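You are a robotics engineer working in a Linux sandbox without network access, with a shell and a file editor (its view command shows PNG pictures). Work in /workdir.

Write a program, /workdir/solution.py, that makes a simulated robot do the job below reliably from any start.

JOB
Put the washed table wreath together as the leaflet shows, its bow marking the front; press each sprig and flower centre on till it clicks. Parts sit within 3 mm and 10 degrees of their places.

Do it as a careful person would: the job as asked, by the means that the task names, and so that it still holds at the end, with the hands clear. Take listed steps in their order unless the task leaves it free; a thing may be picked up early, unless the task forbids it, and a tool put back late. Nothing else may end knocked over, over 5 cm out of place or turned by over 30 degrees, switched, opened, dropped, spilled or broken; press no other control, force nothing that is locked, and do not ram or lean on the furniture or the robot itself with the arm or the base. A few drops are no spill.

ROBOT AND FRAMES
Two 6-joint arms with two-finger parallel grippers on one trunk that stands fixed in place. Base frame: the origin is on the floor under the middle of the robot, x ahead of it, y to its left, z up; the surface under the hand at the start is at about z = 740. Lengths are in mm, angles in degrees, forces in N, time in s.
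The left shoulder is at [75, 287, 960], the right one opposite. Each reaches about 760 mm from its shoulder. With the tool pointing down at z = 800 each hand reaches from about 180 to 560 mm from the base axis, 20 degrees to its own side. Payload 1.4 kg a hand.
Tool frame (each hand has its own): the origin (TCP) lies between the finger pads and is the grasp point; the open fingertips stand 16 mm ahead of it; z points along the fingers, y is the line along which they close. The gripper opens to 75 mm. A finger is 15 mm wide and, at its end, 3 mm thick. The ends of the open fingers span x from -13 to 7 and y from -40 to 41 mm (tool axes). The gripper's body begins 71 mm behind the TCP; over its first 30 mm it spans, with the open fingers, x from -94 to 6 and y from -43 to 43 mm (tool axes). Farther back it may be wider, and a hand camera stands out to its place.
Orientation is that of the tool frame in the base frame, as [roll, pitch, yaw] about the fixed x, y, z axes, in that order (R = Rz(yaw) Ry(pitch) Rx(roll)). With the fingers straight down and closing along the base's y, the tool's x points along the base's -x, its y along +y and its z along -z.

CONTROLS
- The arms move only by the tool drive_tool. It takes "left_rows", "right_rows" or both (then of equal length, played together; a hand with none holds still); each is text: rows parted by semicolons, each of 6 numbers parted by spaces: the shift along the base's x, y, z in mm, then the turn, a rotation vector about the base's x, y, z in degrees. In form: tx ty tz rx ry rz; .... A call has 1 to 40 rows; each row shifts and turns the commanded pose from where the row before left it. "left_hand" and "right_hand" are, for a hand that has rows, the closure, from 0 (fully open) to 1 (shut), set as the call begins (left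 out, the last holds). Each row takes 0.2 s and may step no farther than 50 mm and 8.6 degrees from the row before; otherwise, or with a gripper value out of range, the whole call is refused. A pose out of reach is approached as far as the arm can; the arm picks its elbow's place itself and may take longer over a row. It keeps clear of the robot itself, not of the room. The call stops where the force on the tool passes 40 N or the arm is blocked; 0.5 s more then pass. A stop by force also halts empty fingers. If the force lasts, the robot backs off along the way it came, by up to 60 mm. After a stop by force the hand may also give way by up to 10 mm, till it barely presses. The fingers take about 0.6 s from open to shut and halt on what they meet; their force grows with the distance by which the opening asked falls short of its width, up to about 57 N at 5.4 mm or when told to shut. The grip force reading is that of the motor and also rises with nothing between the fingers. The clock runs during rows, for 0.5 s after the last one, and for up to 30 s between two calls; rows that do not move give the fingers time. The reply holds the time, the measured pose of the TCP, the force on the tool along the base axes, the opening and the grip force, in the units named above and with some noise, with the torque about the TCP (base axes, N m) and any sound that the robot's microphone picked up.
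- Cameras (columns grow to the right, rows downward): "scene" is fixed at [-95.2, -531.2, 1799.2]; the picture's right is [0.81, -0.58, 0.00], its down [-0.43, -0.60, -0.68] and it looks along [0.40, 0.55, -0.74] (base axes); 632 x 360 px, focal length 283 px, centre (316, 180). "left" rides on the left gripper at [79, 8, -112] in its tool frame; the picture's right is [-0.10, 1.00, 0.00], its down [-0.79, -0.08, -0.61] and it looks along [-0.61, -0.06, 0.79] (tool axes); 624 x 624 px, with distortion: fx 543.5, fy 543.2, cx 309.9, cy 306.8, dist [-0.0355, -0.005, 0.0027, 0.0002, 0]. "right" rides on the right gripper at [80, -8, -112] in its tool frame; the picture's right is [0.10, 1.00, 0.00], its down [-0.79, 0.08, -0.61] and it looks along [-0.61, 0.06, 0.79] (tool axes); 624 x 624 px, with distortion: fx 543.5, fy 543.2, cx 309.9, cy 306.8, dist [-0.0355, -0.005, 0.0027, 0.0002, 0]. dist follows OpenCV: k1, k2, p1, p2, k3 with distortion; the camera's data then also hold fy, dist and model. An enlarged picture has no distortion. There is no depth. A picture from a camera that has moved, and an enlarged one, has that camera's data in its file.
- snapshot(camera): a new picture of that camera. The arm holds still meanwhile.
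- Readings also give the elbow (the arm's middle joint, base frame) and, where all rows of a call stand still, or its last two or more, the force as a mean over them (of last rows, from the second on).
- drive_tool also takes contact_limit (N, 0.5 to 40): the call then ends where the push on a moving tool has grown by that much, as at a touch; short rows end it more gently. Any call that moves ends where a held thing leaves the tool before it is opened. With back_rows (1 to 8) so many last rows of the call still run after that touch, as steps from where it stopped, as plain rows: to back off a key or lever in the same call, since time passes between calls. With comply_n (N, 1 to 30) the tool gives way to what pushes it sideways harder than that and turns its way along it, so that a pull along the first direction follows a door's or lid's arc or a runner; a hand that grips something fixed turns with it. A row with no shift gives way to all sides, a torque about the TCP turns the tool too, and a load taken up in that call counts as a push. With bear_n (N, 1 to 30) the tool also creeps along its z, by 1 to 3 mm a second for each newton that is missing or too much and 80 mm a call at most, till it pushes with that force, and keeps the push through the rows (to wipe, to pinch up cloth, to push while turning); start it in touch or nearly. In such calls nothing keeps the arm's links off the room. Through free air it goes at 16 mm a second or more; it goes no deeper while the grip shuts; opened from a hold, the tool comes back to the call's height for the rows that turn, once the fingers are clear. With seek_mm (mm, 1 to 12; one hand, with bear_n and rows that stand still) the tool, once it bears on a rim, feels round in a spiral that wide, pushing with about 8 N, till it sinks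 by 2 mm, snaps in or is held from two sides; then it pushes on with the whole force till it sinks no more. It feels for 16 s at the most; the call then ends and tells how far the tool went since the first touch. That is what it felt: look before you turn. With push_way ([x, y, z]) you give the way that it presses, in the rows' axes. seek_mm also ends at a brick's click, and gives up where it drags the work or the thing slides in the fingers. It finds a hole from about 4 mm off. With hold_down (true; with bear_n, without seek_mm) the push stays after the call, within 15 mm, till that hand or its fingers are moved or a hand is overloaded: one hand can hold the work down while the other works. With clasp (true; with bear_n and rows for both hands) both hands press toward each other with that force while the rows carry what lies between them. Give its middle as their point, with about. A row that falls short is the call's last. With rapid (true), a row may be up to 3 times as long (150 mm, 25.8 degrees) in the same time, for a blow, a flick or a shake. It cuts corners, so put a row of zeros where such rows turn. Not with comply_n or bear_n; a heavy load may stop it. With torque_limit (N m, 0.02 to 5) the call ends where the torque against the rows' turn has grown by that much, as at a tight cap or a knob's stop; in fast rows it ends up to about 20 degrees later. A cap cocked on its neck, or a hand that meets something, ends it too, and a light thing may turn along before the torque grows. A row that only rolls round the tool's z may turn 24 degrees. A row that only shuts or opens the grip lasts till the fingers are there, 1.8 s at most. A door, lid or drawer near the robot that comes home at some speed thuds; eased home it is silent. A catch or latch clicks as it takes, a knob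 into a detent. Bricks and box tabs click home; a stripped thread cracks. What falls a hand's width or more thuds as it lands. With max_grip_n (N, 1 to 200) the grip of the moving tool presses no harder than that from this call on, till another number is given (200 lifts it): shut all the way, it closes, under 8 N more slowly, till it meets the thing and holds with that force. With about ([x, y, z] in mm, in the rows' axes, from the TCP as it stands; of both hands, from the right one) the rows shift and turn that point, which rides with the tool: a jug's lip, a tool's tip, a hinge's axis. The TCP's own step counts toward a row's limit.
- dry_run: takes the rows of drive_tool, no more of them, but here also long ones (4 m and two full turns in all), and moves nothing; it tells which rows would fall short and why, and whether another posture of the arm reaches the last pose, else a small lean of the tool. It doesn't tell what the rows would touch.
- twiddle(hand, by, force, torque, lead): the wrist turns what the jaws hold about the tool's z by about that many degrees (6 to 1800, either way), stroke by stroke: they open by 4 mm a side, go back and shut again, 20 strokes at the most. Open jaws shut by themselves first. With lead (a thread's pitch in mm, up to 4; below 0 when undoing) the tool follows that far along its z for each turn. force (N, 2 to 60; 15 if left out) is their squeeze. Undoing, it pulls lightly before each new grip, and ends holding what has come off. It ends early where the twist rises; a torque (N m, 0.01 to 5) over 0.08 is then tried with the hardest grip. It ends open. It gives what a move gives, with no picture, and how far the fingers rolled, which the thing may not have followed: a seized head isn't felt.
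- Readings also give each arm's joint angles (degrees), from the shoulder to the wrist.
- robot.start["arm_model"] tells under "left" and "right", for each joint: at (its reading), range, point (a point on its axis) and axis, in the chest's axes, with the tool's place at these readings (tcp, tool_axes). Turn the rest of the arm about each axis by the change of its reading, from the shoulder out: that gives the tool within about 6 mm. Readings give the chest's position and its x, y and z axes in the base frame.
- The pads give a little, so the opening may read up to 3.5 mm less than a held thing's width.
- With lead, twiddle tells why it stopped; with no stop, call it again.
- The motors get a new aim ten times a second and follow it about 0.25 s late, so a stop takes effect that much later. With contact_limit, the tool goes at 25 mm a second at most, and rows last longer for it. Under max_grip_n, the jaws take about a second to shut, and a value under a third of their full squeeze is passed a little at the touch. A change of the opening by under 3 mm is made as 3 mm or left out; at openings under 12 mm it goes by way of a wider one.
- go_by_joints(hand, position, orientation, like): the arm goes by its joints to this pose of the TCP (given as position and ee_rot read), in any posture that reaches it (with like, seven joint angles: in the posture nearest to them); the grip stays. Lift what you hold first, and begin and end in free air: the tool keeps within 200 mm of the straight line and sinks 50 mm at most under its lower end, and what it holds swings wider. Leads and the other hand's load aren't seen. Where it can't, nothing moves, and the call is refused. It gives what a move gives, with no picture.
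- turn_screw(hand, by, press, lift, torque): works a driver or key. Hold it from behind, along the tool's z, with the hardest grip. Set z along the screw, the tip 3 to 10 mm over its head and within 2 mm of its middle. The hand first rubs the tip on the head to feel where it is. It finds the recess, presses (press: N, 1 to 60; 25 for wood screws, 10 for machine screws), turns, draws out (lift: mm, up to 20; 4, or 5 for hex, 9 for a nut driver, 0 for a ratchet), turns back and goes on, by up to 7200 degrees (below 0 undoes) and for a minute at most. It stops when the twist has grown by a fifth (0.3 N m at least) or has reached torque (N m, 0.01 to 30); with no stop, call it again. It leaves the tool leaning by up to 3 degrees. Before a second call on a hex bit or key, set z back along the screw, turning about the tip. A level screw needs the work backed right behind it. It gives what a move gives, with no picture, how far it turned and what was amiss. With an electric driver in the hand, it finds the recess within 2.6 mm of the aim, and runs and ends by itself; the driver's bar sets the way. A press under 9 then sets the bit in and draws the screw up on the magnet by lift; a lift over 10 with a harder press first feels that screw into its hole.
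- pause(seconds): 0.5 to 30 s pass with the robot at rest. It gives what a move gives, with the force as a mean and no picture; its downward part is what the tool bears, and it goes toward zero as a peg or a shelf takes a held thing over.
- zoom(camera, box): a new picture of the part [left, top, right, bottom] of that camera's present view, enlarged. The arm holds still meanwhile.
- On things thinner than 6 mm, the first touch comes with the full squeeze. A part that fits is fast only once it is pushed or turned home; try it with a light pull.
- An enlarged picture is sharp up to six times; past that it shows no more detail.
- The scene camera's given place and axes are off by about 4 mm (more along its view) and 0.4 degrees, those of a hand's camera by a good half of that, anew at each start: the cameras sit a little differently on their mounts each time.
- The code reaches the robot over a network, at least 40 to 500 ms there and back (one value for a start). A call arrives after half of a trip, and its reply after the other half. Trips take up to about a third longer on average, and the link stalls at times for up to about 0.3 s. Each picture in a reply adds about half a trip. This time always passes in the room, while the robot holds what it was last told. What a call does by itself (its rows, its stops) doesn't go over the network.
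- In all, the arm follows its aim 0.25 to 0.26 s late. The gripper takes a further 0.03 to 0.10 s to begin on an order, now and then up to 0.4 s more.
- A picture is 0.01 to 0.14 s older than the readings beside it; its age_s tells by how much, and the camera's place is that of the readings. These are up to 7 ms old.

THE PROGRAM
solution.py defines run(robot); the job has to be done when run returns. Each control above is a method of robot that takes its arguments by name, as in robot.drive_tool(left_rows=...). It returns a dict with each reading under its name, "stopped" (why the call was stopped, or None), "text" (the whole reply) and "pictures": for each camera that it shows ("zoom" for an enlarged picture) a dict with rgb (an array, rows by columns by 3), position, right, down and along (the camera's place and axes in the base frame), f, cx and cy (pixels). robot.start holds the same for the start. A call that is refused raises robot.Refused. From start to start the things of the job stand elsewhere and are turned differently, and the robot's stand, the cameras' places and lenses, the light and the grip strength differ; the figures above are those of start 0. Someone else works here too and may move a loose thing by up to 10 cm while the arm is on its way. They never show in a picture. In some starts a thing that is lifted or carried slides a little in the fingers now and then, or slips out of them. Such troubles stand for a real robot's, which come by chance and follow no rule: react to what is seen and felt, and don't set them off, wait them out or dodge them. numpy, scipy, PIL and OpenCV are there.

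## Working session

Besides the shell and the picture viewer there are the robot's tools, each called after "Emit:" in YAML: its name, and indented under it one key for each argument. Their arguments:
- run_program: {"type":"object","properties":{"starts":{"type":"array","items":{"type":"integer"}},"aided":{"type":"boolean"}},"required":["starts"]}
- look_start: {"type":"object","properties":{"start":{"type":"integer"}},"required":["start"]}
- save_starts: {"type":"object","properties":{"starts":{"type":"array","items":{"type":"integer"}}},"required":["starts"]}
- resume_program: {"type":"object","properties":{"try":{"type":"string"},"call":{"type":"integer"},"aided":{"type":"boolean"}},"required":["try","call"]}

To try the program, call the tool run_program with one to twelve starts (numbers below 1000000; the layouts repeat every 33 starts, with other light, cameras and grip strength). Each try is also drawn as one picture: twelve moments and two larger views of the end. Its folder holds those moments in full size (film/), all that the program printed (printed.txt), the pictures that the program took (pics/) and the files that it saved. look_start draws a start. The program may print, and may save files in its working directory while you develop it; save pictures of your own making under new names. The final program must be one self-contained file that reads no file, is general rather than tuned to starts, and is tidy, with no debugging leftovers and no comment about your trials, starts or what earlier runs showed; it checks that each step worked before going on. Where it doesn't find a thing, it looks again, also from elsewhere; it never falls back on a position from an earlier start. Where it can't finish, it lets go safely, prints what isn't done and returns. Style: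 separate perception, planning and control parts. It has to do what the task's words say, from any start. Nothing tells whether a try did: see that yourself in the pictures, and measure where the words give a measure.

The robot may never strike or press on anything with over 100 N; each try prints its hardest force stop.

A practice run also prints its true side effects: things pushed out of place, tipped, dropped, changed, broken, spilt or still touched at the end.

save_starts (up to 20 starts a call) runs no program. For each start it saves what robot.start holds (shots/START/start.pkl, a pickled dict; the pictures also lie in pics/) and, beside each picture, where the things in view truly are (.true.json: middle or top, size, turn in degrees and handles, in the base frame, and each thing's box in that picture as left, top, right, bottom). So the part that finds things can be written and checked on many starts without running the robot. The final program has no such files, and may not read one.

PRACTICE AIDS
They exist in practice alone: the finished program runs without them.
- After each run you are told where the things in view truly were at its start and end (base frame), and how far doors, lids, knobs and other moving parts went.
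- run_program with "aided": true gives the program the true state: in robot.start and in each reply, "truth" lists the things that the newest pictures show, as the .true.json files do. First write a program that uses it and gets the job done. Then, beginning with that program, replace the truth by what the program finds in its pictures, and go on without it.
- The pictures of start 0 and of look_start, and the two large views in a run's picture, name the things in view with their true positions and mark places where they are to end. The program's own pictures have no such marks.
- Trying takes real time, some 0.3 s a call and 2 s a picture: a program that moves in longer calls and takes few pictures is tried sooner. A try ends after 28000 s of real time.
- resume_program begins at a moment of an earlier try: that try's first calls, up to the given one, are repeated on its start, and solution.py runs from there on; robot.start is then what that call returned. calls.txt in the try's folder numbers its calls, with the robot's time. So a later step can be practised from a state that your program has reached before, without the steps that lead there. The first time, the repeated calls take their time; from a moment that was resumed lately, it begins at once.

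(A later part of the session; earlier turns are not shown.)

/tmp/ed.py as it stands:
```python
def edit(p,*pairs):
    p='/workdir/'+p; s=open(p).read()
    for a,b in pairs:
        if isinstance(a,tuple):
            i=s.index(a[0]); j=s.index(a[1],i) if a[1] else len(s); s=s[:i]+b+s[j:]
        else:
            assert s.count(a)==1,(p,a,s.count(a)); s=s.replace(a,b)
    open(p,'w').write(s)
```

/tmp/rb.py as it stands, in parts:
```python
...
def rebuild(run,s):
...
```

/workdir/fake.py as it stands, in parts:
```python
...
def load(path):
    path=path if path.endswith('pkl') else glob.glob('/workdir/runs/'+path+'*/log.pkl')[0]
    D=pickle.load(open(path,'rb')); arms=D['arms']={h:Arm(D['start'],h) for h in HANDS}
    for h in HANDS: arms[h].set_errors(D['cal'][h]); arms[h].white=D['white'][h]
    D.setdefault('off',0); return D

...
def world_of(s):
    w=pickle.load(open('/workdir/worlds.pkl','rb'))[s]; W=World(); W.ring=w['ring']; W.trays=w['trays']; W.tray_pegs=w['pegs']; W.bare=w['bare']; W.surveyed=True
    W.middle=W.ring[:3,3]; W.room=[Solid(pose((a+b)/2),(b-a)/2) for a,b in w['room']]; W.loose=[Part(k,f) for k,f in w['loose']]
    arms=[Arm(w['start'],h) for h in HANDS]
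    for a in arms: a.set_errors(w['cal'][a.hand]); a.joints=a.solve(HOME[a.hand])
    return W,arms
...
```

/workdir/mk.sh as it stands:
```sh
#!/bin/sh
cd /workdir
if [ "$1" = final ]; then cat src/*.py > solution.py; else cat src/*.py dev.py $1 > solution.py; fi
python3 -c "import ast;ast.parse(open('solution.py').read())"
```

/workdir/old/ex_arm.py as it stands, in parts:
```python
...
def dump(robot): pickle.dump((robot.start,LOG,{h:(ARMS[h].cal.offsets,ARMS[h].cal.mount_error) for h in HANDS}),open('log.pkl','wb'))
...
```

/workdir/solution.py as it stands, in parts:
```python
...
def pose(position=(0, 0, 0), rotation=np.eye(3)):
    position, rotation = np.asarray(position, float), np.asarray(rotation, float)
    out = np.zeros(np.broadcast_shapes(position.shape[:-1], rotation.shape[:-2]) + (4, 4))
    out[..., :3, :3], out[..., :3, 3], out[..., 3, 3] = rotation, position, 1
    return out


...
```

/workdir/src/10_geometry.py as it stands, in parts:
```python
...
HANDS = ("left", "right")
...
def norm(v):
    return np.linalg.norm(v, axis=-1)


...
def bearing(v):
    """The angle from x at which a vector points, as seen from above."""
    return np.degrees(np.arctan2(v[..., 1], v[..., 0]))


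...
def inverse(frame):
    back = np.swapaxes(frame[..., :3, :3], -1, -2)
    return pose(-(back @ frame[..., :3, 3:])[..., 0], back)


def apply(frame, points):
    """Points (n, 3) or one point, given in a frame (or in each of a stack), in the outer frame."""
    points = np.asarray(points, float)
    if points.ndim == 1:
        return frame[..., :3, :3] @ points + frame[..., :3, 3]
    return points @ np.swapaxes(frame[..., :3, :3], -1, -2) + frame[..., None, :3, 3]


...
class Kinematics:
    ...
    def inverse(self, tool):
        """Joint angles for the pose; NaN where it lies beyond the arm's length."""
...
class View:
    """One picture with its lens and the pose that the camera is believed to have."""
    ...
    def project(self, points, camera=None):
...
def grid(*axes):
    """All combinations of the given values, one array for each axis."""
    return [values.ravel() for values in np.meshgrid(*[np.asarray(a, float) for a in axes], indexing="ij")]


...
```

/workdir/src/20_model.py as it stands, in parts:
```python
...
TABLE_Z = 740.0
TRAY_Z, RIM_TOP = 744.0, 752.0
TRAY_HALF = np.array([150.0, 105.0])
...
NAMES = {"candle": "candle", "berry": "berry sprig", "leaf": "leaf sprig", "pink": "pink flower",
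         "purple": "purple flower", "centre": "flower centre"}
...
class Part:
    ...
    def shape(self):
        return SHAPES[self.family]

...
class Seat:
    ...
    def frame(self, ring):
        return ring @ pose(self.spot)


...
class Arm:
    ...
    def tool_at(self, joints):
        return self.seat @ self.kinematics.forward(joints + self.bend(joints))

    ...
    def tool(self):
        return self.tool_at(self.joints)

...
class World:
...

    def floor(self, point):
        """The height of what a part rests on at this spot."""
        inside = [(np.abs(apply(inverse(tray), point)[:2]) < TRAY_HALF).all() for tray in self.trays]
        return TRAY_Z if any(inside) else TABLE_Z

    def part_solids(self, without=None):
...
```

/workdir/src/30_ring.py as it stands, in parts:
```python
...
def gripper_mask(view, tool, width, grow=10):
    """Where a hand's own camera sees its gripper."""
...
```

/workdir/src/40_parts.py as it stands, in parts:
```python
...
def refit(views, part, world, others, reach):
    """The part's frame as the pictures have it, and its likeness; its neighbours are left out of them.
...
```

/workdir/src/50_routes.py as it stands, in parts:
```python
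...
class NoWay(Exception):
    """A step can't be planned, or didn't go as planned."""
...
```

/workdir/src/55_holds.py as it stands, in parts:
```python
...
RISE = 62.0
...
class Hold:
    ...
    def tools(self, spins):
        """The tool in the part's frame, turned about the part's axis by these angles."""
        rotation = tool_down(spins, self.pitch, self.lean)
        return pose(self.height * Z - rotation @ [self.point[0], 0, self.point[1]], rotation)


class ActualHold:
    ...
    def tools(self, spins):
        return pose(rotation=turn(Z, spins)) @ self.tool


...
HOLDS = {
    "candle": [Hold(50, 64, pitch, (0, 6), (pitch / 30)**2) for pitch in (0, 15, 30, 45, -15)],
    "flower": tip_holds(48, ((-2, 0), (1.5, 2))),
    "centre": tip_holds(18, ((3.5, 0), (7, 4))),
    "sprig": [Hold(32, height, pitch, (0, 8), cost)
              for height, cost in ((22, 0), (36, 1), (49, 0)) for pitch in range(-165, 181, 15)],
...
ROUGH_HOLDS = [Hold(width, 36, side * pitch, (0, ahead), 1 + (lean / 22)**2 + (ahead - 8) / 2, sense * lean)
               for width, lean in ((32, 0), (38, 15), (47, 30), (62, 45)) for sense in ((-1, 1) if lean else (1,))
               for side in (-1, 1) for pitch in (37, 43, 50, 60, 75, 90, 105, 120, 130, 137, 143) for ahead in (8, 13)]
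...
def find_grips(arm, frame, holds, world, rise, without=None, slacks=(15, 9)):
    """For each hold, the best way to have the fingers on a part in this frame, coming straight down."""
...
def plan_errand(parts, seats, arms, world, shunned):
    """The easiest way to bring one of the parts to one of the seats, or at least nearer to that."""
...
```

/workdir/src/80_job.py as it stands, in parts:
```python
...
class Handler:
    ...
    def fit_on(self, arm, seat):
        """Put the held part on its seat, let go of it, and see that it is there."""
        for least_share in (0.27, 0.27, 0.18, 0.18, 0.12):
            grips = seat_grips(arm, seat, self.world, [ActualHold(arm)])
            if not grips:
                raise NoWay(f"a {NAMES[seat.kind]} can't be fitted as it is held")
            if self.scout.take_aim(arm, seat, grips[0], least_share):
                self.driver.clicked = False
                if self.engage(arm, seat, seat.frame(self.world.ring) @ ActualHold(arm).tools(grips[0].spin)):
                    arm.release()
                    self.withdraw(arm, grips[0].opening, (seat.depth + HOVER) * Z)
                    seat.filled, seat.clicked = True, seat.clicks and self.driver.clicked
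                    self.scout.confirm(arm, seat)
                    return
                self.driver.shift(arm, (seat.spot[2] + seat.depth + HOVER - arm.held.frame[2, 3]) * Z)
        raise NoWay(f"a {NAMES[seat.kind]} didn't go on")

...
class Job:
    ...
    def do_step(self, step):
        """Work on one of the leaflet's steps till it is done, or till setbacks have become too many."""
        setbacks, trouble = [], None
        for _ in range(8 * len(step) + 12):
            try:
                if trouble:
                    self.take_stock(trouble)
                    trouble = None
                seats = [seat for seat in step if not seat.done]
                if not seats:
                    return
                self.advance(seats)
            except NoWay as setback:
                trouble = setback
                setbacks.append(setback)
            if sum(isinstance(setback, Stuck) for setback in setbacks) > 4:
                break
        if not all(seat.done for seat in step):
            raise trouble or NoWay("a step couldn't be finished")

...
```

View /tmp/m1.png

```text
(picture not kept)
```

```bash
cd /workdir && sed -n '/^def hull_outline/,$p' src/45_aim.py | sed -n '12,200p'; sed -n '1,125p' src/55_holds.py
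```

```text
    return along(points, 0), normals @ view.pose[:3, :2].T @ frame[:3, :3]


class HeldSight:
    """One picture of a held part, to be asked how well poses of that part fit it."""

    def __init__(self, view, holder, world):
        part, self.view, self.scale = holder.held, view, view.scale(holder.held.middle)
        self.gauges = GAUGES[part.family]
        hulls = [apply(holder.tool, corners) for side in (-1, 1) for corners in finger_corners(holder.width, side)]
        for other in world.fitted:
            if other.kind == "candle" and norm(other.middle - view.eye) < norm(part.middle - view.eye):
                hulls += other.outline()
        covered = fill_hulls(view, hulls)
        seen = (cv2.distanceTransform(1 - covered, cv2.DIST_L2, 3) > 1.2 * self.scale) & ~view.hidden
        own = np.isin(view.labels, [CODE[name] for name in GAUGE_COLOURS[part.kind]])
        layers = np.dstack([seen, own, np.dstack(chroma(view)) * [2, 2, 1]]).astype(np.float32)
        self.layers = [cv2.GaussianBlur(layer, (0, 0), 0.2 * self.scale) for layer in np.dsplit(layers, [2])]

    def probes(self, frame, spread):
        """For each piece: pairs of points (the part's frame) just inside and outside its outline, whether
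        that is a clean one, and their weight."""
        found = []
        for index, (body, ragged) in enumerate(self.gauges):
            step = max(1.5, spread, ragged / 2)
            points, outward = hull_outline(self.view, frame, body, step)
            for other, rough in self.gauges[:index] + self.gauges[index + 1:]:
                hull = cv2.convexHull(self.view.project(apply(frame, other)).astype(np.float32))
                within = [cv2.pointPolygonTest(hull, pixel, True) for pixel in self.view.project(apply(frame, points))]
                free = np.array(within) < -0.6 * rough * self.scale
                points, outward = points[free], outward[free]
            depths = np.hypot(ragged * np.array([0.4, 1.0, 1.4]), spread * np.array([0.3, 0.6, 1.0]))[:, None, None]
            pairs = np.stack([points - depths * outward, points + depths * outward]).reshape(2, -1, 3)
            found += [(pairs, ragged < 1, step / 3 / (2.5 + 1.2 * ragged))] if len(points) else []
        return found

    def match(self, frames, probes):
        """For each frame: how much of the outline shows a step out of the part's colours, and how much is in sight."""
        matched, asked = np.zeros((2, len(frames)))
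        for pairs, clean, weight in probes:
            pixels = [self.view.project(apply(frames, points)).astype(np.float32) for points in pairs]
            (inner, outer), tints = ([cv2.remap(layer, at, None, cv2.INTER_LINEAR) for at in pixels]
                                     for layer in self.layers)
            step = np.maximum(1 - outer[..., 1], clean * np.minimum(norm(tints[0] - tints[1]) / 0.4, 1))
            seen = weight * inner[..., 0] * outer[..., 0]
            matched, asked = matched + (seen * inner[..., 1] * step).sum(1), asked + seen.sum(1)
        return matched, asked


def locate_held(views, holder, world):
    """The held part's frame in the tool's, and the share of its outline that matched.
    It is most likely where it was thought to be, but may have slid and turned between the pads."""
    sights = [HeldSight(view, holder, world) for view in views]
    pivot, tool = pose(apply(holder.in_hand, holder.hold.height * Z)), holder.tool
    slack = np.array([2.2, 0.7, 2.2, 2.0, 2.5, 2.0])

    def in_hand(values):
        return pivot @ pose(values[..., :3], from_rotvec(values[..., 3:])) @ inverse(pivot) @ holder.in_hand

    def matcher(values, spread):
        probes = [sight.probes(tool @ in_hand(values), spread) for sight in sights]
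        return lambda trials: np.sum([sight.match(tool @ in_hand(trials), own)
                                      for sight, own in zip(sights, probes)], 0)

    def scorer(values, spread):
        match = matcher(values, spread)

        def score(trials):
            (matched, asked), stray = match(trials), (trials / slack)**2
            return matched - 0.3 * asked - 0.25 * stray[:, 1] - 1.6 * np.log1p(np.delete(stray, 1, 1).sum(1) / 3)
        return score

    def refine(values):
        for spread, reach in ((3.0, 1.3), (1.3, 0.7)):
            values, worth = climb(scorer(values, spread), values, slack * reach, 9, 120, lean=True)
        return worth, values

    slips, body = [], Part(holder.held.kind, pose()).solids()
    for swing in np.arange(-48, 49, 8):
        trials = np.stack(grid(np.arange(-33, 34, 3), [0], np.arange(-33, 34, 3), [0], [swing], [0]), 1)
        pinched = apply(inverse(in_hand(trials)), pivot[:3, 3])
        trials = trials[np.min([solid.distance(pinched) for solid in body], 0) < 4]
        worths = scorer(np.r_[0, 0, 0, 0, swing, 0], 4.0)(trials)
        slips.append((worths.max(), trials[worths.argmax()]))
    starts = [np.zeros(6)] + [values for _, values in sorted(slips, key=lambda slip: -slip[0])[:2]]
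    values = max(map(refine, starts), key=lambda fit: fit[0])[1]
    matched, asked = matcher(values, 1.3)(values[None])[:, 0]
    return in_hand(values), float(matched / (asked + 3))


# ======================================================================================
# PLANNING: how to hold a part, hand it over, and bring it to its seat
# ======================================================================================

SPINS = np.arange(0.0, 360.0, 15.0)
RISE = 62.0
HOVER = 50.0
PRESS_RISE = 28.0
BACK_OFF = 60.0
WIDE_OPEN = 75.0


@dataclass(frozen=True)
class Hold:
    """The part's axis, at this height, passes through a point (x, z) between the pads. At pitch 0 the
    fingers come from the part's top, at 90 from its side; leaning by 90 they close on its two ends.
    The entry is how far they slide in along their own direction, after coming down."""
    width: float
    height: float
    pitch: float
    point: tuple
    cost: float = 0.0
    lean: float = 0.0
    entry: float = 0.0

    def tools(self, spins):
        """The tool in the part's frame, turned about the part's axis by these angles."""
        rotation = tool_down(spins, self.pitch, self.lean)
        return pose(self.height * Z - rotation @ [self.point[0], 0, self.point[1]], rotation)


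class ActualHold:
    """The hold that an arm really has on its part."""

    def __init__(self, arm):
        self.width, self.tool, self.cost = arm.hold.width, inverse(arm.in_hand), 0.0

    def tools(self, spins):
        return pose(rotation=turn(Z, spins)) @ self.tool


def tip_holds(width, levels):
    """Holds from above; the levels give how far the fingertips are over the part's underside, and what that costs."""
    holds = []
    for (tips, cost), pitch in product(levels, (0, 10, 20, 30, 38, 45, -12)):
        aside = np.clip(pitch / 10, -3, 3)
        height = tips + (6.5 - abs(aside)) * abs(np.sin(np.radians(pitch)))
        holds.append(Hold(width, height, pitch, (aside, 16.0), cost + (pitch / 25)**2))
    return holds


HOLDS = {
    "candle": [Hold(50, 64, pitch, (0, 6), (pitch / 30)**2) for pitch in (0, 15, 30, 45, -15)],
    "flower": tip_holds(48, ((-2, 0), (1.5, 2))),
    "centre": tip_holds(18, ((3.5, 0), (7, 4))),
    "sprig": [Hold(32, height, pitch, (0, 8), cost)
              for height, cost in ((22, 0), (36, 1), (49, 0)) for pitch in range(-165, 181, 15)],
}

# The holds that leave a part's lower end free for its seat.
FITTING_HOLDS = {family: [hold for hold in holds if abs(hold.pitch) < 50 and (family != "sprig" or hold.height > 40)]
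                 for family, holds in HOLDS.items()}

# The holds, from below, in which one hand keeps a sprig while the other changes its own.
PASSING_HOLDS = [hold for hold in HOLDS["sprig"] if hold.height == 22 and abs(hold.pitch) in (90, 120, 150, 180)]

# Ways to fetch a sprig that lies awkwardly: askew, with the very fingertips, or by its two ends.
ROUGH_HOLDS = [Hold(width, 36, side * pitch, (0, ahead), 1 + (lean / 22)**2 + (ahead - 8) / 2, sense * lean)
               for width, lean in ((32, 0), (38, 15), (47, 30), (62, 45)) for sense in ((-1, 1) if lean else (1,))
               for side in (-1, 1) for pitch in (37, 43, 50, 60, 75, 90, 105, 120, 130, 137, 143) for ahead in (8, 13)]
ROUGH_HOLDS += [Hold(61, 30.5, pitch, (0, 9), 4, lean) for lean in (-90, 90) for pitch in (0, 7)]

# Ways to fetch a sprig at the very end of the arm's reach: by its tube, or by the tip of its crown.
ROUGH_HOLDS += [Hold(13 + abs(lean) / 5, 5, pitch, (0, 12), 9 + abs(lean) / 15, lean, 16.0)
                for pitch in (135, 142, 150, 158, -158, -150, -142, -135, -120, -105, -90) for lean in (-15, 0, 15)]
ROUGH_HOLDS += [Hold(32 + abs(lean) / 3, 54, side * pitch, (0, 13), 9 + abs(lean) / 15, lean, 16.0)
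                for side in (-1, 1) for pitch in (22, 30, 37, 45) for lean in (-15, 0, 15)]

# How the shut fingertips stand over a part's top, to press it home.
OVER_TOP = 4.0
PRESSES = {family: [Hold(0, SHAPES[family][-1][1] + OVER_TOP, pitch, (np.sign(pitch) * 6.0, 16.0))
                    for pitch in (-10, 10, 18, 26, 35)] for family in ("sprig", "centre")}


@dataclass
class Grip:
    """An arm's way to take a part from where it rests, or to put it there."""
    arm: Arm
    hold: Hold
    spin: float
    opening: float
    cost: float

    def tool(self, frame):
        """The tool's pose on a part in this frame."""
        return frame @ self.hold.tools(self.spin)


def strain(arm, joints):
    """How awkward a posture is."""
    cramp, stretch = np.maximum(0, 20 - arm.margin(joints))**2 / 60, (np.maximum(0, 40 - joints[..., 2]) / 6)**2
    return cramp + (joints[..., 5] / 75)**2 + ((joints[..., 4] - 90) / 35)**2 + stretch


def descent_gaps(arm, descents, opening, groups):
    """For each descent (a few postures): the least gap to each group of solids, and last to the arm itself."""
    postures = descents.reshape(-1, 6)
    balls = arm.balls(postures, opening)
    gaps = [clearance(*balls, solids, 12.0) for solids in groups] + [arm.own_gap(postures)]
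    return np.reshape(gaps, (len(gaps),) + descents.shape[:2]).min(2)


def tightness(floor, fixed, loose, room, own):
    """What such gaps cost; infinite where they are too small."""
    cost = (np.maximum(0, 6 - fixed)**2 / 3 + np.maximum(0, 6 - loose)**2 / 4 + np.maximum(0, 12 - room)**2 / 10
            + np.maximum(0, 1.2 - floor) * 6)
    return np.where((floor > 0.3) & (fixed > -1) & (loose > -6) & (room > 2) & (own > 0), cost, np.inf)


def cheapest_first(grips):
    return sorted(grips, key=lambda grip: grip.cost)
```

```bash
cd /workdir && grep -n "snapshot\|zoom" runs/031_start252/calls.txt | awk '{print $1}' | cut -d: -f1 | awk '$1>730 && $1<790' | tr '\n' ' '; echo; sed -n '742,775p' runs/031_start252/calls.txt | awk '{printf "%s@%s %s; ",$1,$2,substr($4,1,4)}'; echo; python3 - <<'E'
import cv2,numpy as np,json
d='/workdir/runs/031_start252/pics/'
ims=[]
for n in('797_right','799_right','820_right','831_left'):
    im=cv2.imread(d+n+'.png'); ims.append(cv2.resize(im,(480,480),interpolation=cv2.INTER_AREA)); j=json.load(open(d+n+'.json')); print(n,j['position'],j['right'],j['along'])
cv2.imwrite('/tmp/m1.png',np.hstack(ims))
E
sed -n '/^def find_grips/,/^def seat_grips/p' src/55_holds.py; sed -n '/def drive(/,/def grip/p' src/70_control.py | head -50
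```

```text
736 738 750 752 754 756 759 761 763 765 769 771 778 780 782 
742@1625.1 driv; 743@1630.6 driv; 744@1632.8 driv; 745@1636.8 driv; 746@1639.2 driv; 747@1640.8 driv; 748@1644.4 driv; 749@1653.8 driv; 750@1653.9 snap; 751@1657.0 driv; 752@1657.0 snap; 753@1661.8 driv; 754@1661.9 snap; 755@1666.0 driv; 756@1666.0 snap; 757@1671.4 driv; 758@1677.5 driv; 759@1677.5 snap; 760@1680.0 driv; 761@1680.0 snap; 762@1682.1 driv; 763@1682.1 snap; 764@1689.6 driv; 765@1689.7 snap; 766@1694.8 driv; 767@1697.2 driv; 768@1703.8 driv; 769@1703.8 snap; 770@1708.3 driv; 771@1708.3 snap; 772@1709.8 driv; 773@1712.2 driv; 774@1714.4 driv; 775@1715.3 driv; 
797_right [469.8, -262.2, 1008.7] [0.9298, 0.3676, 0.0176] [0.1344, -0.2945, -0.9462]
799_right [476.2, -149.4, 861.5] [0.9888, 0.1053, -0.1051] [0.076, -0.9649, -0.2512]
820_right [372.6, -182.9, 1084.3] [-0.9671, -0.1303, -0.2186] [0.1185, 0.5298, -0.8398]
831_left [375.0, -116.5, 949.5] [0.1964, -0.9799, -0.0359] [-0.1732, 0.0014, -0.9849]
def find_grips(arm, frame, holds, world, rise, without=None, slacks=(15, 9)):
    """For each hold, the best way to have the fingers on a part in this frame, coming straight down."""
    tools = frame @ np.concatenate([hold.tools(SPINS) for hold in holds])
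    index = np.flatnonzero(tools[:, 2, 2] < -0.35)
    descents = arm.solve(shifted(tools[index, None], np.array([0, 10, 25, rise])[:, None] * Z))
    reachable = arm.margin(descents).min(1, initial=99) > 3
    index, descents = index[reachable], descents[reachable]
    widths = np.array([holds[i // len(SPINS)].width for i in index])
    best, groups = {}, world.groups(without)
    for width in set(widths):
        chosen = descents[widths == width]
        shut = descent_gaps(arm, chosen, width, groups)
        shut[3] = np.minimum(shut[3], clearance(*arm.balls(chosen[:, -1], WIDE_OPEN), groups[3], 12.0) + 3)
        for opening in {min(width + slack, WIDE_OPEN) for slack in slacks}:
            gaps = np.minimum(shut, descent_gaps(arm, chosen, opening, groups))
            costs = strain(arm, chosen).max(1) + tightness(*gaps) + max(0, 14 - opening + width) / 2
            for i, cost in zip(index[widths == width], costs):
                hold = holds[i // len(SPINS)]
                if cost + hold.cost < (best[hold].cost if hold in best else np.inf):
                    best[hold] = Grip(arm, hold, SPINS[i % len(SPINS)], opening, cost + hold.cost)
    return cheapest_first(best.values())


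def seat_grips(arm, seat, world, holds):
    def drive(self, arm, rows, opening=None, **options):
        if opening is not None:
            options[arm.hand + "_hand"] = float(np.clip(1 - opening / WIDE_OPEN, 0, 1))
        reply = self.robot.drive_tool(**{arm.hand + "_rows": ";".join(rows)}, **options)
        for sound in re.findall("snap|pop", str(reply.get("heard", ""))):
            self.clicked = sound == "snap"
        for each in self.arms:
            each.take_in(reply)
        return reply

    def follow(self, arm, path, opening=None, **options):
        """Drive through the postures, one for each row. Tells whether the arm got through."""
        servo, through = self.servos[arm], True
        for first in range(0, len(path), 40):
            before = servo.aim
            rows, aims = zip(*[servo.row(joints) for joints in path[first:first + 40]])
            try:
                reply = self.drive(arm, rows, opening, **options)
            except self.robot.Refused as refusal:
                servo.resume((before, before))
                raise NoWay(f"a move was refused: {refusal}") from refusal
            if reply["stopped"] or "out of reach" in reply["text"]:
                if "on the row's line" in reply["text"]:
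                    servo.resume((before,) + aims)
                else:
                    servo.restart()
                through = False
                break
        for each in self.arms:
            if each.held and each.width < each.held.least_opening(each.hold) - 2:
                raise Dropped(each.release())
        return through

    def glide(self, arm, stations, pace=1.0):
        """Postures for a smooth run through the stations, starting and ending slowly."""
        fine = [self.servos[arm].goal[None]]
        for station in stations:
            fine.append(joint_line(fine[-1][-1], station, 1.0))
        fine = np.vstack(fine)
        tools = arm.tool_at(fine)
        shift = norm(np.diff(tools[:, :3, 3], axis=0))
        swing = norm(to_rotvec(tools[1:, :3, :3] @ np.swapaxes(tools[:-1, :3, :3], 1, 2)))
        bend = np.abs(np.diff(fine, axis=0)).max(1)
        effort = np.r_[0, np.cumsum(np.max([shift / 34, swing / 6.2, bend / 6.5], 0) / pace)]
        steps = np.ones(int(np.ceil(effort[-1])) + 3)
        steps[:2], steps[-2:] = steps[:2] * (0.35, 0.7), steps[-2:] * (0.6, 0.25)
        marks = np.cumsum(steps) / steps.sum() * effort[-1]
        return np.stack([np.interp(marks, effort, column) for column in fine.T], -1)

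    def try_to_go(self, arm, goal, within=40.0, room=TRAVEL_GAP - 1, winding=False):
```

View /tmp/m1.png

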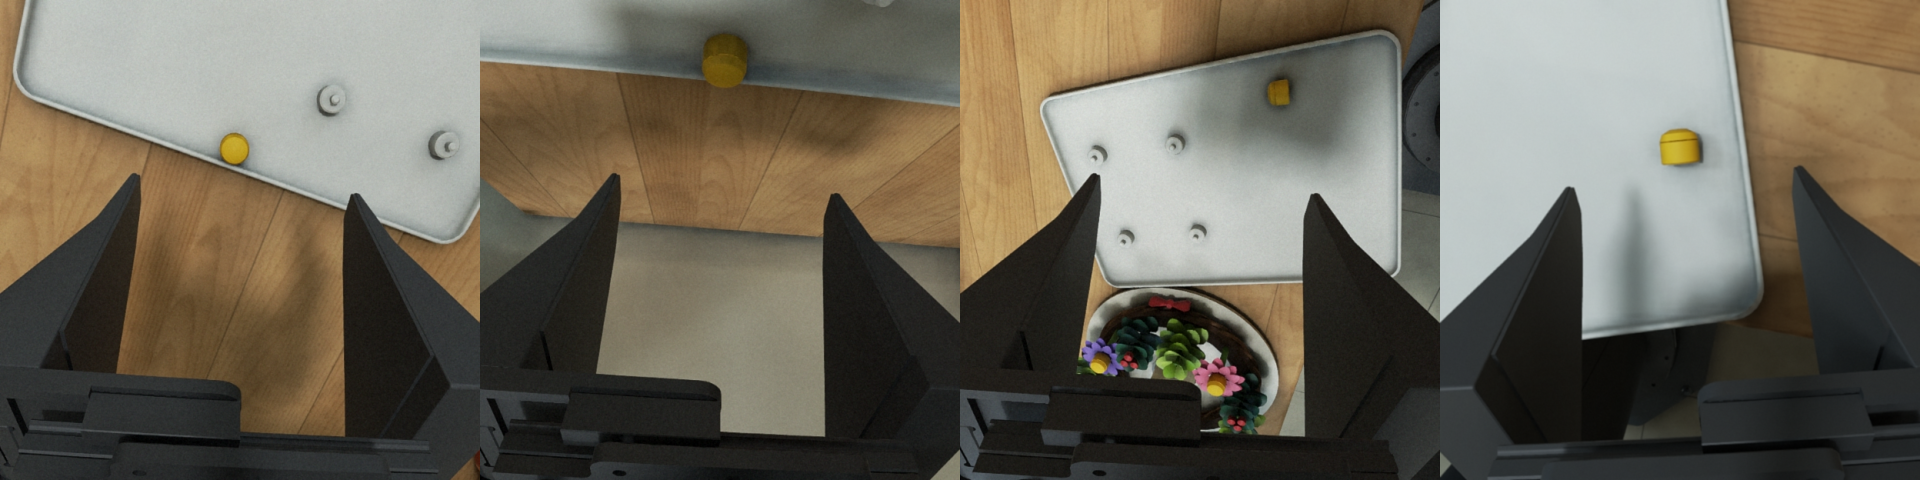

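```bash
cd /workdir && awk '{d=$2-p; p=$2; if($1>=699&&$1<=750) printf "%s:%.1f%s ",$1,d,($4=="drive_tool"?"":"*"substr($4,1,1))}' runs/031_start252/calls.txt; echo; sed -n '1,58p;108,193p' src/70_control.py
```

```text
699:5.8 700:0.1*s 701:1.1 702:2.4 703:2.2 704:1.0 705:2.1 706:2.8 707:5.1 708:0.0*s 709:5.4 710:0.1*z 711:4.6 712:0.1*z 713:3.4 714:3.2 715:2.2 716:2.2 717:1.4 718:1.0 719:0.9 720:2.2 721:2.4 722:0.1*s 723:4.5 724:1.2 725:3.8 726:0.0*s 727:1.6 728:2.2 729:1.2 730:0.9 731:1.7 732:1.6 733:1.4 734:1.3 735:6.6 736:0.1*s 737:3.4 738:0.1*s 739:4.9 740:1.0 741:2.4 742:2.2 743:5.5 744:2.2 745:4.0 746:2.4 747:1.6 748:3.6 749:9.4 750:0.1*s 


# ======================================================================================
# CONTROL: all calls to the robot
# ======================================================================================

class Servo:
    """The command that one arm has been given. Each joint trails it by its friction, so it is led by that much."""

    DRAG = np.array([0.4, 0.7, 0.45, 0.25, 0.35, 0.35])
    PLAY = np.array([0.15, 0, 0, 0, 0, 0])

    def __init__(self, arm):
        self.arm = arm
        self.restart()

    def restart(self):
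        self.goal, self.lead = self.arm.joints.copy(), np.zeros(6)
        self.aim = self.arm.kinematics.forward(self.goal + self.arm.play)

    def resume(self, aims):
        """After a touch, the command lies on the rows' line, as far along as the tool got."""
        way = np.concatenate([between(first, second, 12) for first, second in zip(aims, aims[1:])])
        self.goal = self.arm.joints.copy()
        self.aim = way[norm(way[:, :3, 3] - self.arm.kinematics.forward(self.goal)[:3, 3]).argmin()]

    def row(self, joints):
        self.lead = np.clip(self.lead + 3 * (joints - self.goal), -self.DRAG, self.DRAG)
        self.arm.play = np.clip(self.arm.play + joints - self.goal, -self.PLAY, self.PLAY)
        self.goal = joints
        wanted = self.arm.kinematics.forward(joints + self.lead)
        step = np.r_[wanted[:3, 3] - self.aim[:3, 3], to_rotvec(wanted[:3, :3] @ self.aim[:3, :3].T)]
        step = np.round(step / max(1.0, norm(step[:3]) / 49, norm(step[3:]) / 8.4), 1)
        self.aim = pose(self.aim[:3, 3] + step[:3], from_rotvec(step[3:]) @ self.aim[:3, :3])
        return " ".join(f"{value:.1f}" for value in step), self.aim

    @property
    def error(self):
        """How far the tool is from where it is wanted: in millimetres, a degree counting as five."""
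        wanted, tool = self.arm.tool_at(self.goal), self.arm.tool
        return max(norm(wanted[:3, 3] - tool[:3, 3]), 5 * norm(to_rotvec(wanted[:3, :3] @ tool[:3, :3].T)))

    def learn(self, gain):
        """The arm has come to rest in free air: the command is taken to be off by a share of what the arm is."""
        self.aim = self.arm.kinematics.forward(self.goal + self.lead + gain * (self.arm.joints - self.goal))


class Driver:
    def __init__(self, robot, arms, world):
        self.robot, self.arms, self.world = robot, arms, world
        self.servos = {arm: Servo(arm) for arm in arms}
        self.lens = {arm: View(robot.start["pictures"][arm.hand]) for arm in arms}
        self.clicked = False

    def other(self, arm):
        return self.arms[1 - self.arms.index(arm)]

    def obstacles(self, arm):
        return np.stack([np.interp(marks, effort, column) for column in fine.T], -1)

    def try_to_go(self, arm, goal, within=40.0, room=TRAVEL_GAP - 1, winding=False):
        """Move through free air to a posture, if the other arm leaves room for it.
        Tells whether the tool got within so many mm."""
        other, servo = self.other(arm).solids(), self.servos[arm]
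        if gaps_at(arm, goal[None], other)[0] <= room:
            return False
        passage = Passage(arm, goal, self.world.groups() + [other])
        route = passage.plain_route() or (winding and passage.winding_route())
        if not route:
            return False
        pace = 0.75 if arm.held or len(route) > 3 else 1.0
        if not self.follow(arm, np.vstack([self.glide(arm, route, pace), goal])):
            return False
        servo.learn(np.clip(servo.error / 16, 0.3, 0.9))
        return servo.error < within

    def go(self, arm, goal, room=TRAVEL_GAP - 1):
        """Move to a posture; the other arm makes way if it has to and is empty."""
        other = self.other(arm)
        outward = np.array([-1.0, 0, 0, 0, 0, 0]) * other.kinematics.signs * np.sign(-other.kinematics.base[1])
        for swing in (0, 30, 50, 50):
            if self.try_to_go(arm, goal, 16.0, room, winding=swing > 0):
                return
            if not other.held and travel(other.joints, other.home + swing * outward) > 4:
                self.try_to_go(other, other.home + swing * outward, winding=True)
        raise NoWay(f"the {arm.hand} arm didn't get where it was sent")

    def go_home(self, arm):
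        if travel(arm.joints, arm.home) > 4:
            self.go(arm, arm.home)

    def line(self, arm, tool, step=8.0, **options):
        """Move the tool straight to a pose. Tells whether it got through."""
        start = arm.tool_at(self.servos[arm].goal)
        swing = norm(to_rotvec(tool[:3, :3] @ start[:3, :3].T))
        count = int(np.ceil(max(norm(tool[:3, 3] - start[:3, 3]) / step, swing / 3, 1)))
        path = arm.solve(between(start, tool, count))
        reachable = np.cumprod(arm.margin(path) > 0).sum()
        return bool(reachable) and self.follow(arm, path[:reachable], **options) and reachable == len(path)

    def approach(self, arm, tool, step=6.0):
        """Move straight to a pose, but stop at anything that is in the way."""
        return self.line(arm, tool, step, contact_limit=24)

    def shift(self, arm, step, pace=8.0):
        return self.line(arm, shifted(arm.tool_at(self.servos[arm].goal), step), pace)

    def land(self, arm, ramp, point, within):
        """Back up to the start of a ramp of postures and come down it, so that no joint sticks; do so again if
        a point (tool frame) isn't within these mm along x, y and z. Tells whether nothing was in the way."""
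        servo = self.servos[arm]
        for _ in range(3):
            if not self.follow(arm, np.vstack([(servo.goal + ramp[0]) / 2, ramp[0], ramp])) or servo.error > 14.0:
                return False
            servo.learn(0.6)
            if norm(apply(arm.tool - arm.tool_at(ramp[-1]), point) / within) < 1:
                break
        return True

    def bear_down(self, arm, posture, point, force):
        """From a posture, push straight down at a point with this force. Tells whether the arm got through."""
        lean = force * arm.yielding(posture, point)
        loaded = posture + lean * min(1.0, 12.5 / max(np.abs(lean).max(), 1.0))
        limits = arm.kinematics.limits + np.array([3, -3])
        return self.follow(arm, joint_line(self.servos[arm].goal, np.clip(loaded, *limits.T), 1.5))

    def grip(self, arm, opening):
        self.drive(arm, ["0 0 0 0 0 0"], opening)

    def look(self, arm, target=None, span=0.0):
        """A picture from the hand's camera; with a target, enlarged to show that many millimetres around it."""
        if target is None:
            reply = self.robot.snapshot(camera=arm.hand)
        else:
            lens = self.lens[arm]
            lens.pose = arm.tool @ arm.mount
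            half = np.clip(span * lens.scale(target) / 2, 52, lens.size.min() / 2)
            middle = np.clip(lens.project(target), half, lens.size - half)
            reply = self.robot.zoom(camera=arm.hand, box=[int(value) for value in np.r_[middle - half, middle + half]])
        view = View(next(iter(reply["pictures"].values())))
        view.arm, view.joints = arm, arm.kinematics.inverse(view.stated @ inverse(arm.stated_mount)) - arm.play
        view.pose = arm.tool_at(view.joints) @ arm.mount
        view.hidden = gripper_mask(view, arm.tool_at(view.joints), arm.width)
        return view
```

```bash
cd /workdir && cat > /tmp/p252.py <<'E'
exec(open('/tmp/rb.py').read().split("if __name__")[0])
if os.path.exists('/tmp/w252.pkl'): W,arms=pickle.load(open('/tmp/w252.pkl','rb'))
else:
    W,arms,start,_=rebuild('031',252); pickle.dump((W,arms),open('/tmp/w252.pkl','wb'))
A=dict(zip(HANDS,arms))
def view(n,width=75):
    f=f'/workdir/runs/031_start252/pics/{n}.png'
    p=json.load(open(f[:-4]+'.json')); p['rgb']=cv2.imread(f)[...,::-1].copy(); v=View(p); a=A[n.split('_')[1]]
    v.arm,v.joints=a,a.kinematics.inverse(v.stated@inverse(a.stated_mount)); v.pose=a.tool_at(v.joints)@a.mount; v.hidden=gripper_mask(v,a.tool_at(v.joints),width); return v
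vs=[view('797_right'),view('799_right')]
part=min(W.loose,key=lambda p:norm(vs[0].project(p.middle)-[305,193])); W.loose=[part]
for s in W.seats: s.filled=True; s.clicked=s.clicks
seat=max(W.steps[-1],key=lambda s:s.frame(W.ring)[0,3]+s.frame(W.ring)[1,3]); seat.filled=seat.clicked=False
for a in arms: a.joints=a.home
if __name__=='__main__':
    print(part.kind,part.frame[:3,3],'in tray',apply(inverse(W.trays[1]),part.middle),W.trays[1][:3,3],bearing(W.trays[1][:3,0]))
    e=plan_errand([part],[seat],arms,W,[]); print(e.pick.arm.hand,e.pick.hold,e.pick.spin,e.pick.opening,e.pick.cost,'seat' if e.seat else e.spot[:3,3])
    t=A['right'].tool_at(vs[1].joints); print('over',t[:3,3],'y',t[:3,1],'z',t[:3,2])
    fr,w=refit(vs,part,W,W.loose,9.0); part.frame=fr; print(fr[:3,3],w,'in tray',apply(inverse(W.trays[1]),part.middle))
    for h in HOLDS['centre']:
        for g in find_grips(A['right'],part.frame,[h],W,RISE,part):
            t=g.tool(part.frame); print(h.pitch,round(h.height,1),'spin',g.spin,'open',g.opening,'cost %.1f'%g.cost,'y',t[:3,1],'z',t[:3,2])
E
time python3 /tmp/p252.py
```

```text
centre [ 492.4 -287.3  742.8] in tray [-14.6 -93.2 750.8] [ 506.2 -194.     0. ] 0.49011996239114813
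right Hold(width=18, height=np.float64(5.654815163639804), pitch=38, point=(np.float64(3.0), 16.0), cost=2.3104, lean=0.0, entry=0.0) 270.0 33 13.738308168715326 [365.6  -4.2 740. ]
over [ 492.3 -276.4  824. ] y [1. 0. 0.] z [ 0.  -0.6 -0.8]
[ 489.5 -290.4  743.1] 0.94699 in tray [-17.5 -96.3 751.1]
0 3.5 spin 0.0 open 33 cost 11.0 y [0. 1. 0.] z [ 0.  0. -1.]
10 4.5 spin 0.0 open 33 cost 11.2 y [0. 1. 0.] z [ 0.2  0.  -1. ]
20 5.0 spin 0.0 open 33 cost 11.6 y [0. 1. 0.] z [ 0.3  0.  -0.9]
30 5.2 spin 0.0 open 33 cost 12.4 y [0. 1. 0.] z [ 0.5  0.  -0.9]
38 5.7 spin 0.0 open 33 cost 13.3 y [0. 1. 0.] z [ 0.6  0.  -0.8]
45 6.0 spin 0.0 open 33 cost 14.3 y [0. 1. 0.] z [ 0.7  0.  -0.7]
0 7.0 spin 0.0 open 33 cost 15.0 y [0. 1. 0.] z [ 0.  0. -1.]
10 8.0 spin 0.0 open 33 cost 15.2 y [0. 1. 0.] z [ 0.2  0.  -1. ]
20 8.5 spin 270.0 open 33 cost 14.8 y [ 1. -0.  0.] z [-0.  -0.3 -0.9]
30 8.8 spin 15.0 open 33 cost 14.9 y [-0.3  1.   0. ] z [ 0.5  0.1 -0.9]
38 9.2 spin 270.0 open 33 cost 15.4 y [ 1. -0.  0.] z [-0.  -0.6 -0.8]
45 9.5 spin 15.0 open 33 cost 16.6 y [-0.3  1.   0. ] z [ 0.7  0.2 -0.7]
-12 8.1 spin 90.0 open 33 cost 18.4 y [-1.  0.  0.] z [-0.  -0.2 -1. ]
real	0m25.218s
user	0m25.157s
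sys	0m0.620s
```

```bash
cd /workdir && grep -n "^class .*NoWay\|^class NoWay" -A2 src/*.py | cut -c1-150; cat > /tmp/e2.py <<'E'
exec(open('/tmp/ed.py').read())
edit('src/20_model.py',('''    def floor(self, point):
        """The height of what a part rests on at this spot."""
        inside = [(np.abs(apply(inverse(tray), point)[:2]) < TRAY_HALF).all() for tray in self.trays]
        return TRAY_Z if any(inside) else TABLE_Z
''','''    def in_tray(self, points):
        """Which of the points lie within the outline of a tray."""
        inside = np.zeros(np.shape(points)[:-1], bool)
        for tray in self.trays:
            inside |= (np.abs(apply(inverse(tray), points)[..., :2]) < TRAY_HALF).all(-1)
        return inside

    def floor(self, point):
        """The height of what a part rests on at this spot."""
        return TRAY_Z if self.in_tray(point) else TABLE_Z
'''))
edit('src/55_holds.py',('''def cheapest_first(grips):''','''def across_rim(tools, opening, world):
    """For each of the tool's poses, whether the fingers would catch a tray's rim as they shut."""
    sweep = apply(tools, np.stack(grid([0], np.linspace(-0.5, 0.5, 21) * opening, [16]), 1))
    low = sweep[..., 2] - 6.5 * np.abs(tools[:, 2, :1]) < RIM_TOP + 1.5
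    return (np.diff(world.in_tray(sweep), axis=1) & low[:, 1:]).any(1)


def cheapest_first(grips):'''),
('''            for i, cost in zip(index[widths == width], costs):''','''            costs[across_rim(tools[index[widths == width]], opening, world)] = np.inf
            for i, cost in zip(index[widths == width], costs):'''))
edit('src/80_job.py',('''raise NoWay(f"a {NAMES[seat.kind]} didn't go on")''','''raise Misfit(f"a {NAMES[seat.kind]} didn't go on")'''),
('isinstance(setback, Stuck) for','isinstance(setback, (Stuck, Misfit)) for'))
E
python3 /tmp/e2.py; python3 /tmp/p252.py | tail -14; cat > /tmp/rimc.py <<'E'
exec(open('/workdir/fake.py').read())
real=across_rim; never=lambda t,o,w: np.zeros(len(t),bool)
keys=list(pickle.load(open('/workdir/worlds.pkl','rb')))[int(sys.argv[1])::2]; n=0
for s in keys:
    W,arms=world_of(s)
    for p in W.loose:
        near=any(np.abs(np.abs(apply(inverse(t),p.middle)[:2])-TRAY_HALF)[k]<45 and np.abs(apply(inverse(t),p.middle))[1-k]<TRAY_HALF[1-k]+45 for t in W.trays for k in(0,1))
        if not near or p.family in('candle','flower') or (p.family=='sprig' and p.upright): continue
        arm=min(arms,key=lambda a:norm(a.kinematics.base-p.middle)); r=[]; n+=1
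        for f in(never,real):
            across_rim=f; g=find_grips(arm,p.frame,HOLDS[p.family],W,RISE,p)
            if p.family=='sprig' and (not g or g[0].cost>12): g=cheapest_first(g+find_grips(arm,p.frame,ROUGH_HOLDS,W,RISE,p))
            r.append((round(g[0].cost,1) if g else None,len(g)))
        if r[0][0]!=r[1][0]: print(s,p.kind,p.middle,r,flush=True)
print('checked',n)
E
time (timeout 200 python3 /tmp/rimc.py 0 & timeout 200 python3 /tmp/rimc.py 1; wait)
```

```text
src/50_routes.py:7:class NoWay(Exception):
src/50_routes.py-8-    """A step can't be planned, or didn't go as planned."""
src/50_routes.py-9-
--
src/50_routes.py:11:class Stuck(NoWay):
src/50_routes.py-12-    """No part for the next step has been found, or none can be brought to its place."""
src/50_routes.py-13-
--
src/50_routes.py:15:class Dropped(NoWay):
src/50_routes.py-16-    """A part has left the fingers."""
src/50_routes.py-17-
--
src/50_routes.py:23:class Moved(NoWay):
src/50_routes.py-24-    """A part isn't where it was last seen."""
src/50_routes.py-25-
centre [ 492.4 -287.3  742.8] in tray [-14.6 -93.2 750.8] [ 506.2 -194.     0. ] 0.49011996239114813
right Hold(width=18, height=np.float64(5.654815163639804), pitch=38, point=(np.float64(3.0), 16.0), cost=2.3104, lean=0.0, entry=0.0) 270.0 33 13.738308168715326 [365.6  -4.2 740. ]
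over [ 492.3 -276.4  824. ] y [1. 0. 0.] z [ 0.  -0.6 -0.8]
[ 489.5 -290.4  743.1] 0.94699 in tray [-17.5 -96.3 751.1]
38 5.7 spin 270.0 open 33 cost 18.9 y [ 1. -0.  0.] z [-0.  -0.6 -0.8]
45 6.0 spin 270.0 open 33 cost 18.7 y [ 1. -0.  0.] z [-0.  -0.7 -0.7]
10 8.0 spin 270.0 open 33 cost 19.4 y [ 1. -0.  0.] z [-0.  -0.2 -1. ]
20 8.5 spin 270.0 open 33 cost 14.8 y [ 1. -0.  0.] z [-0.  -0.3 -0.9]
30 8.8 spin 270.0 open 33 cost 15.1 y [ 1. -0.  0.] z [-0.  -0.5 -0.9]
38 9.2 spin 270.0 open 33 cost 15.4 y [ 1. -0.  0.] z [-0.  -0.6 -0.8]
45 9.5 spin 270.0 open 33 cost 17.0 y [ 1. -0.  0.] z [-0.  -0.7 -0.7]
-12 8.1 spin 90.0 open 33 cost 18.4 y [-1.  0.  0.] z [-0.  -0.2 -1. ]
checked 30
checked 28
real	0m31.470s
user	0m59.140s
sys	0m0.882s
```

```bash
cd /workdir && cat > /tmp/e3.py <<'E'
exec(open('/tmp/ed.py').read())
edit('src/50_routes.py',('''class Dropped(NoWay):''','''class Misfit(NoWay):
    """A part doesn't go on its seat as it is held."""


class Dropped(NoWay):'''))
E
python3 /tmp/e3.py; awk 'length>120{print FILENAME": "FNR}' src/*.py; sh mk.sh final && python3 -m py_compile solution.py && cp solution.py old/final_d.py && cp -r src old/src_final_d && diff old/final_c.py solution.py | grep '^[<>]' | cut -c1-130; grep -n "\.floor(" solution.py | cut -c1-140; python3 - <<'E'
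exec(open('/workdir/fake.py').read())
W,arms=world_of(5); print([W.floor(p.middle) for p in W.loose]); W.trays=[]; print(W.floor(np.array([400.,0,0])),across_rim(pose(np.zeros((2,3))),30,W),across_rim(np.zeros((0,4,4)),30,W))
W,arms=world_of(5)
for st in W.steps[:3]:
    e=plan_errand([p for p in W.loose if p.kind==st[0].kind],st,arms,W,[]); print(e.part.kind,e.pick.arm.hand,round(e.pick.cost,1))
E
```

```text
>     def in_tray(self, points):
>         """Which of the points lie within the outline of a tray."""
>         inside = np.zeros(np.shape(points)[:-1], bool)
>         for tray in self.trays:
>             inside |= (np.abs(apply(inverse(tray), points)[..., :2]) < TRAY_HALF).all(-1)
>         return inside
> 
<         inside = [(np.abs(apply(inverse(tray), point)[:2]) < TRAY_HALF).all() for tray in self.trays]
<         return TRAY_Z if any(inside) else TABLE_Z
>         return TRAY_Z if self.in_tray(point) else TABLE_Z
> class Misfit(NoWay):
>     """A part doesn't go on its seat as it is held."""
> 
> 
> def across_rim(tools, opening, world):
>     """For each of the tool's poses, whether the fingers would catch a tray's rim as they shut."""
>     sweep = apply(tools, np.stack(grid([0], np.linspace(-0.5, 0.5, 21) * opening, [16]), 1))
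>     low = sweep[..., 2] - 6.5 * np.abs(tools[:, 2, :1]) < RIM_TOP + 1.5
>     return (np.diff(world.in_tray(sweep), axis=1) & low[:, 1:]).any(1)
> 
> 
>             costs[across_rim(tools[index[widths == width]], opening, world)] = np.inf
<         raise NoWay(f"a {NAMES[seat.kind]} didn't go on")
>         raise Misfit(f"a {NAMES[seat.kind]} didn't go on")
<             if sum(isinstance(setback, Stuck) for setback in setbacks) > 4:
>             if sum(isinstance(setback, (Stuck, Misfit)) for setback in setbacks) > 4:
1114:    fits = fit_rests(match, part.family, part.middle, world.floor(part.middle), reach)
1156:        fits = fit_rests(partial(likeness, evidence, kind), family, near, world.floor(near), reach)Traceback (most recent call last):
  File "<stdin>", line 2, in <module>
  File "<string>", line 28, in world_of
KeyError: 5
```

```bash
cd /workdir && sed -i 's/            if sum(isinstance(setback, (Stuck, Misfit)) for setback in setbacks) > 4:/            if len(setbacks) > 11 or sum(isinstance(setback, (Stuck, Misfit)) for setback in setbacks) > 4:/' src/80_job.py && awk 'length>120{print FILENAME": "FNR}' src/*.py; sh mk.sh final && python3 -m py_compile solution.py && cp solution.py old/final_d.py && rm -rf old/src_final_d && cp -r src old/src_final_d && grep -n "len(setbacks)" solution.py && python3 - <<'E'
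exec(open('/workdir/fake.py').read())
k=list(pickle.load(open('/workdir/worlds.pkl','rb')))[5]
W,arms=world_of(k); print([W.floor(p.middle) for p in W.loose]); W.trays=[]; print(W.floor(np.array([400.,0,0])),across_rim(pose(np.zeros((2,3))),30,W))
W,arms=world_of(k); print(across_rim(np.zeros((0,4,4)),30,W))
for st in W.steps:
    e=plan_errand([p for p in W.loose if p.kind==st[0].kind],st,arms,W,[]); print(e.part.kind,e.pick.arm.hand,round(e.pick.cost,1))
E
```

```text
2708:            if len(setbacks) > 11 or sum(isinstance(setback, (Stuck, Misfit)) for setback in setbacks) > 4:
[744.0, 744.0, 744.0, 744.0, 744.0, 740.0, 744.0, 744.0, 744.0, 744.0, 744.0, 744.0, 744.0, 740.0, 740.0, 740.0, 744.0]
740.0 [False False]
[]
candle right 1.0
berry left 0.0
leaf left 0.0
purple right 0.6
centre right 0.6
```

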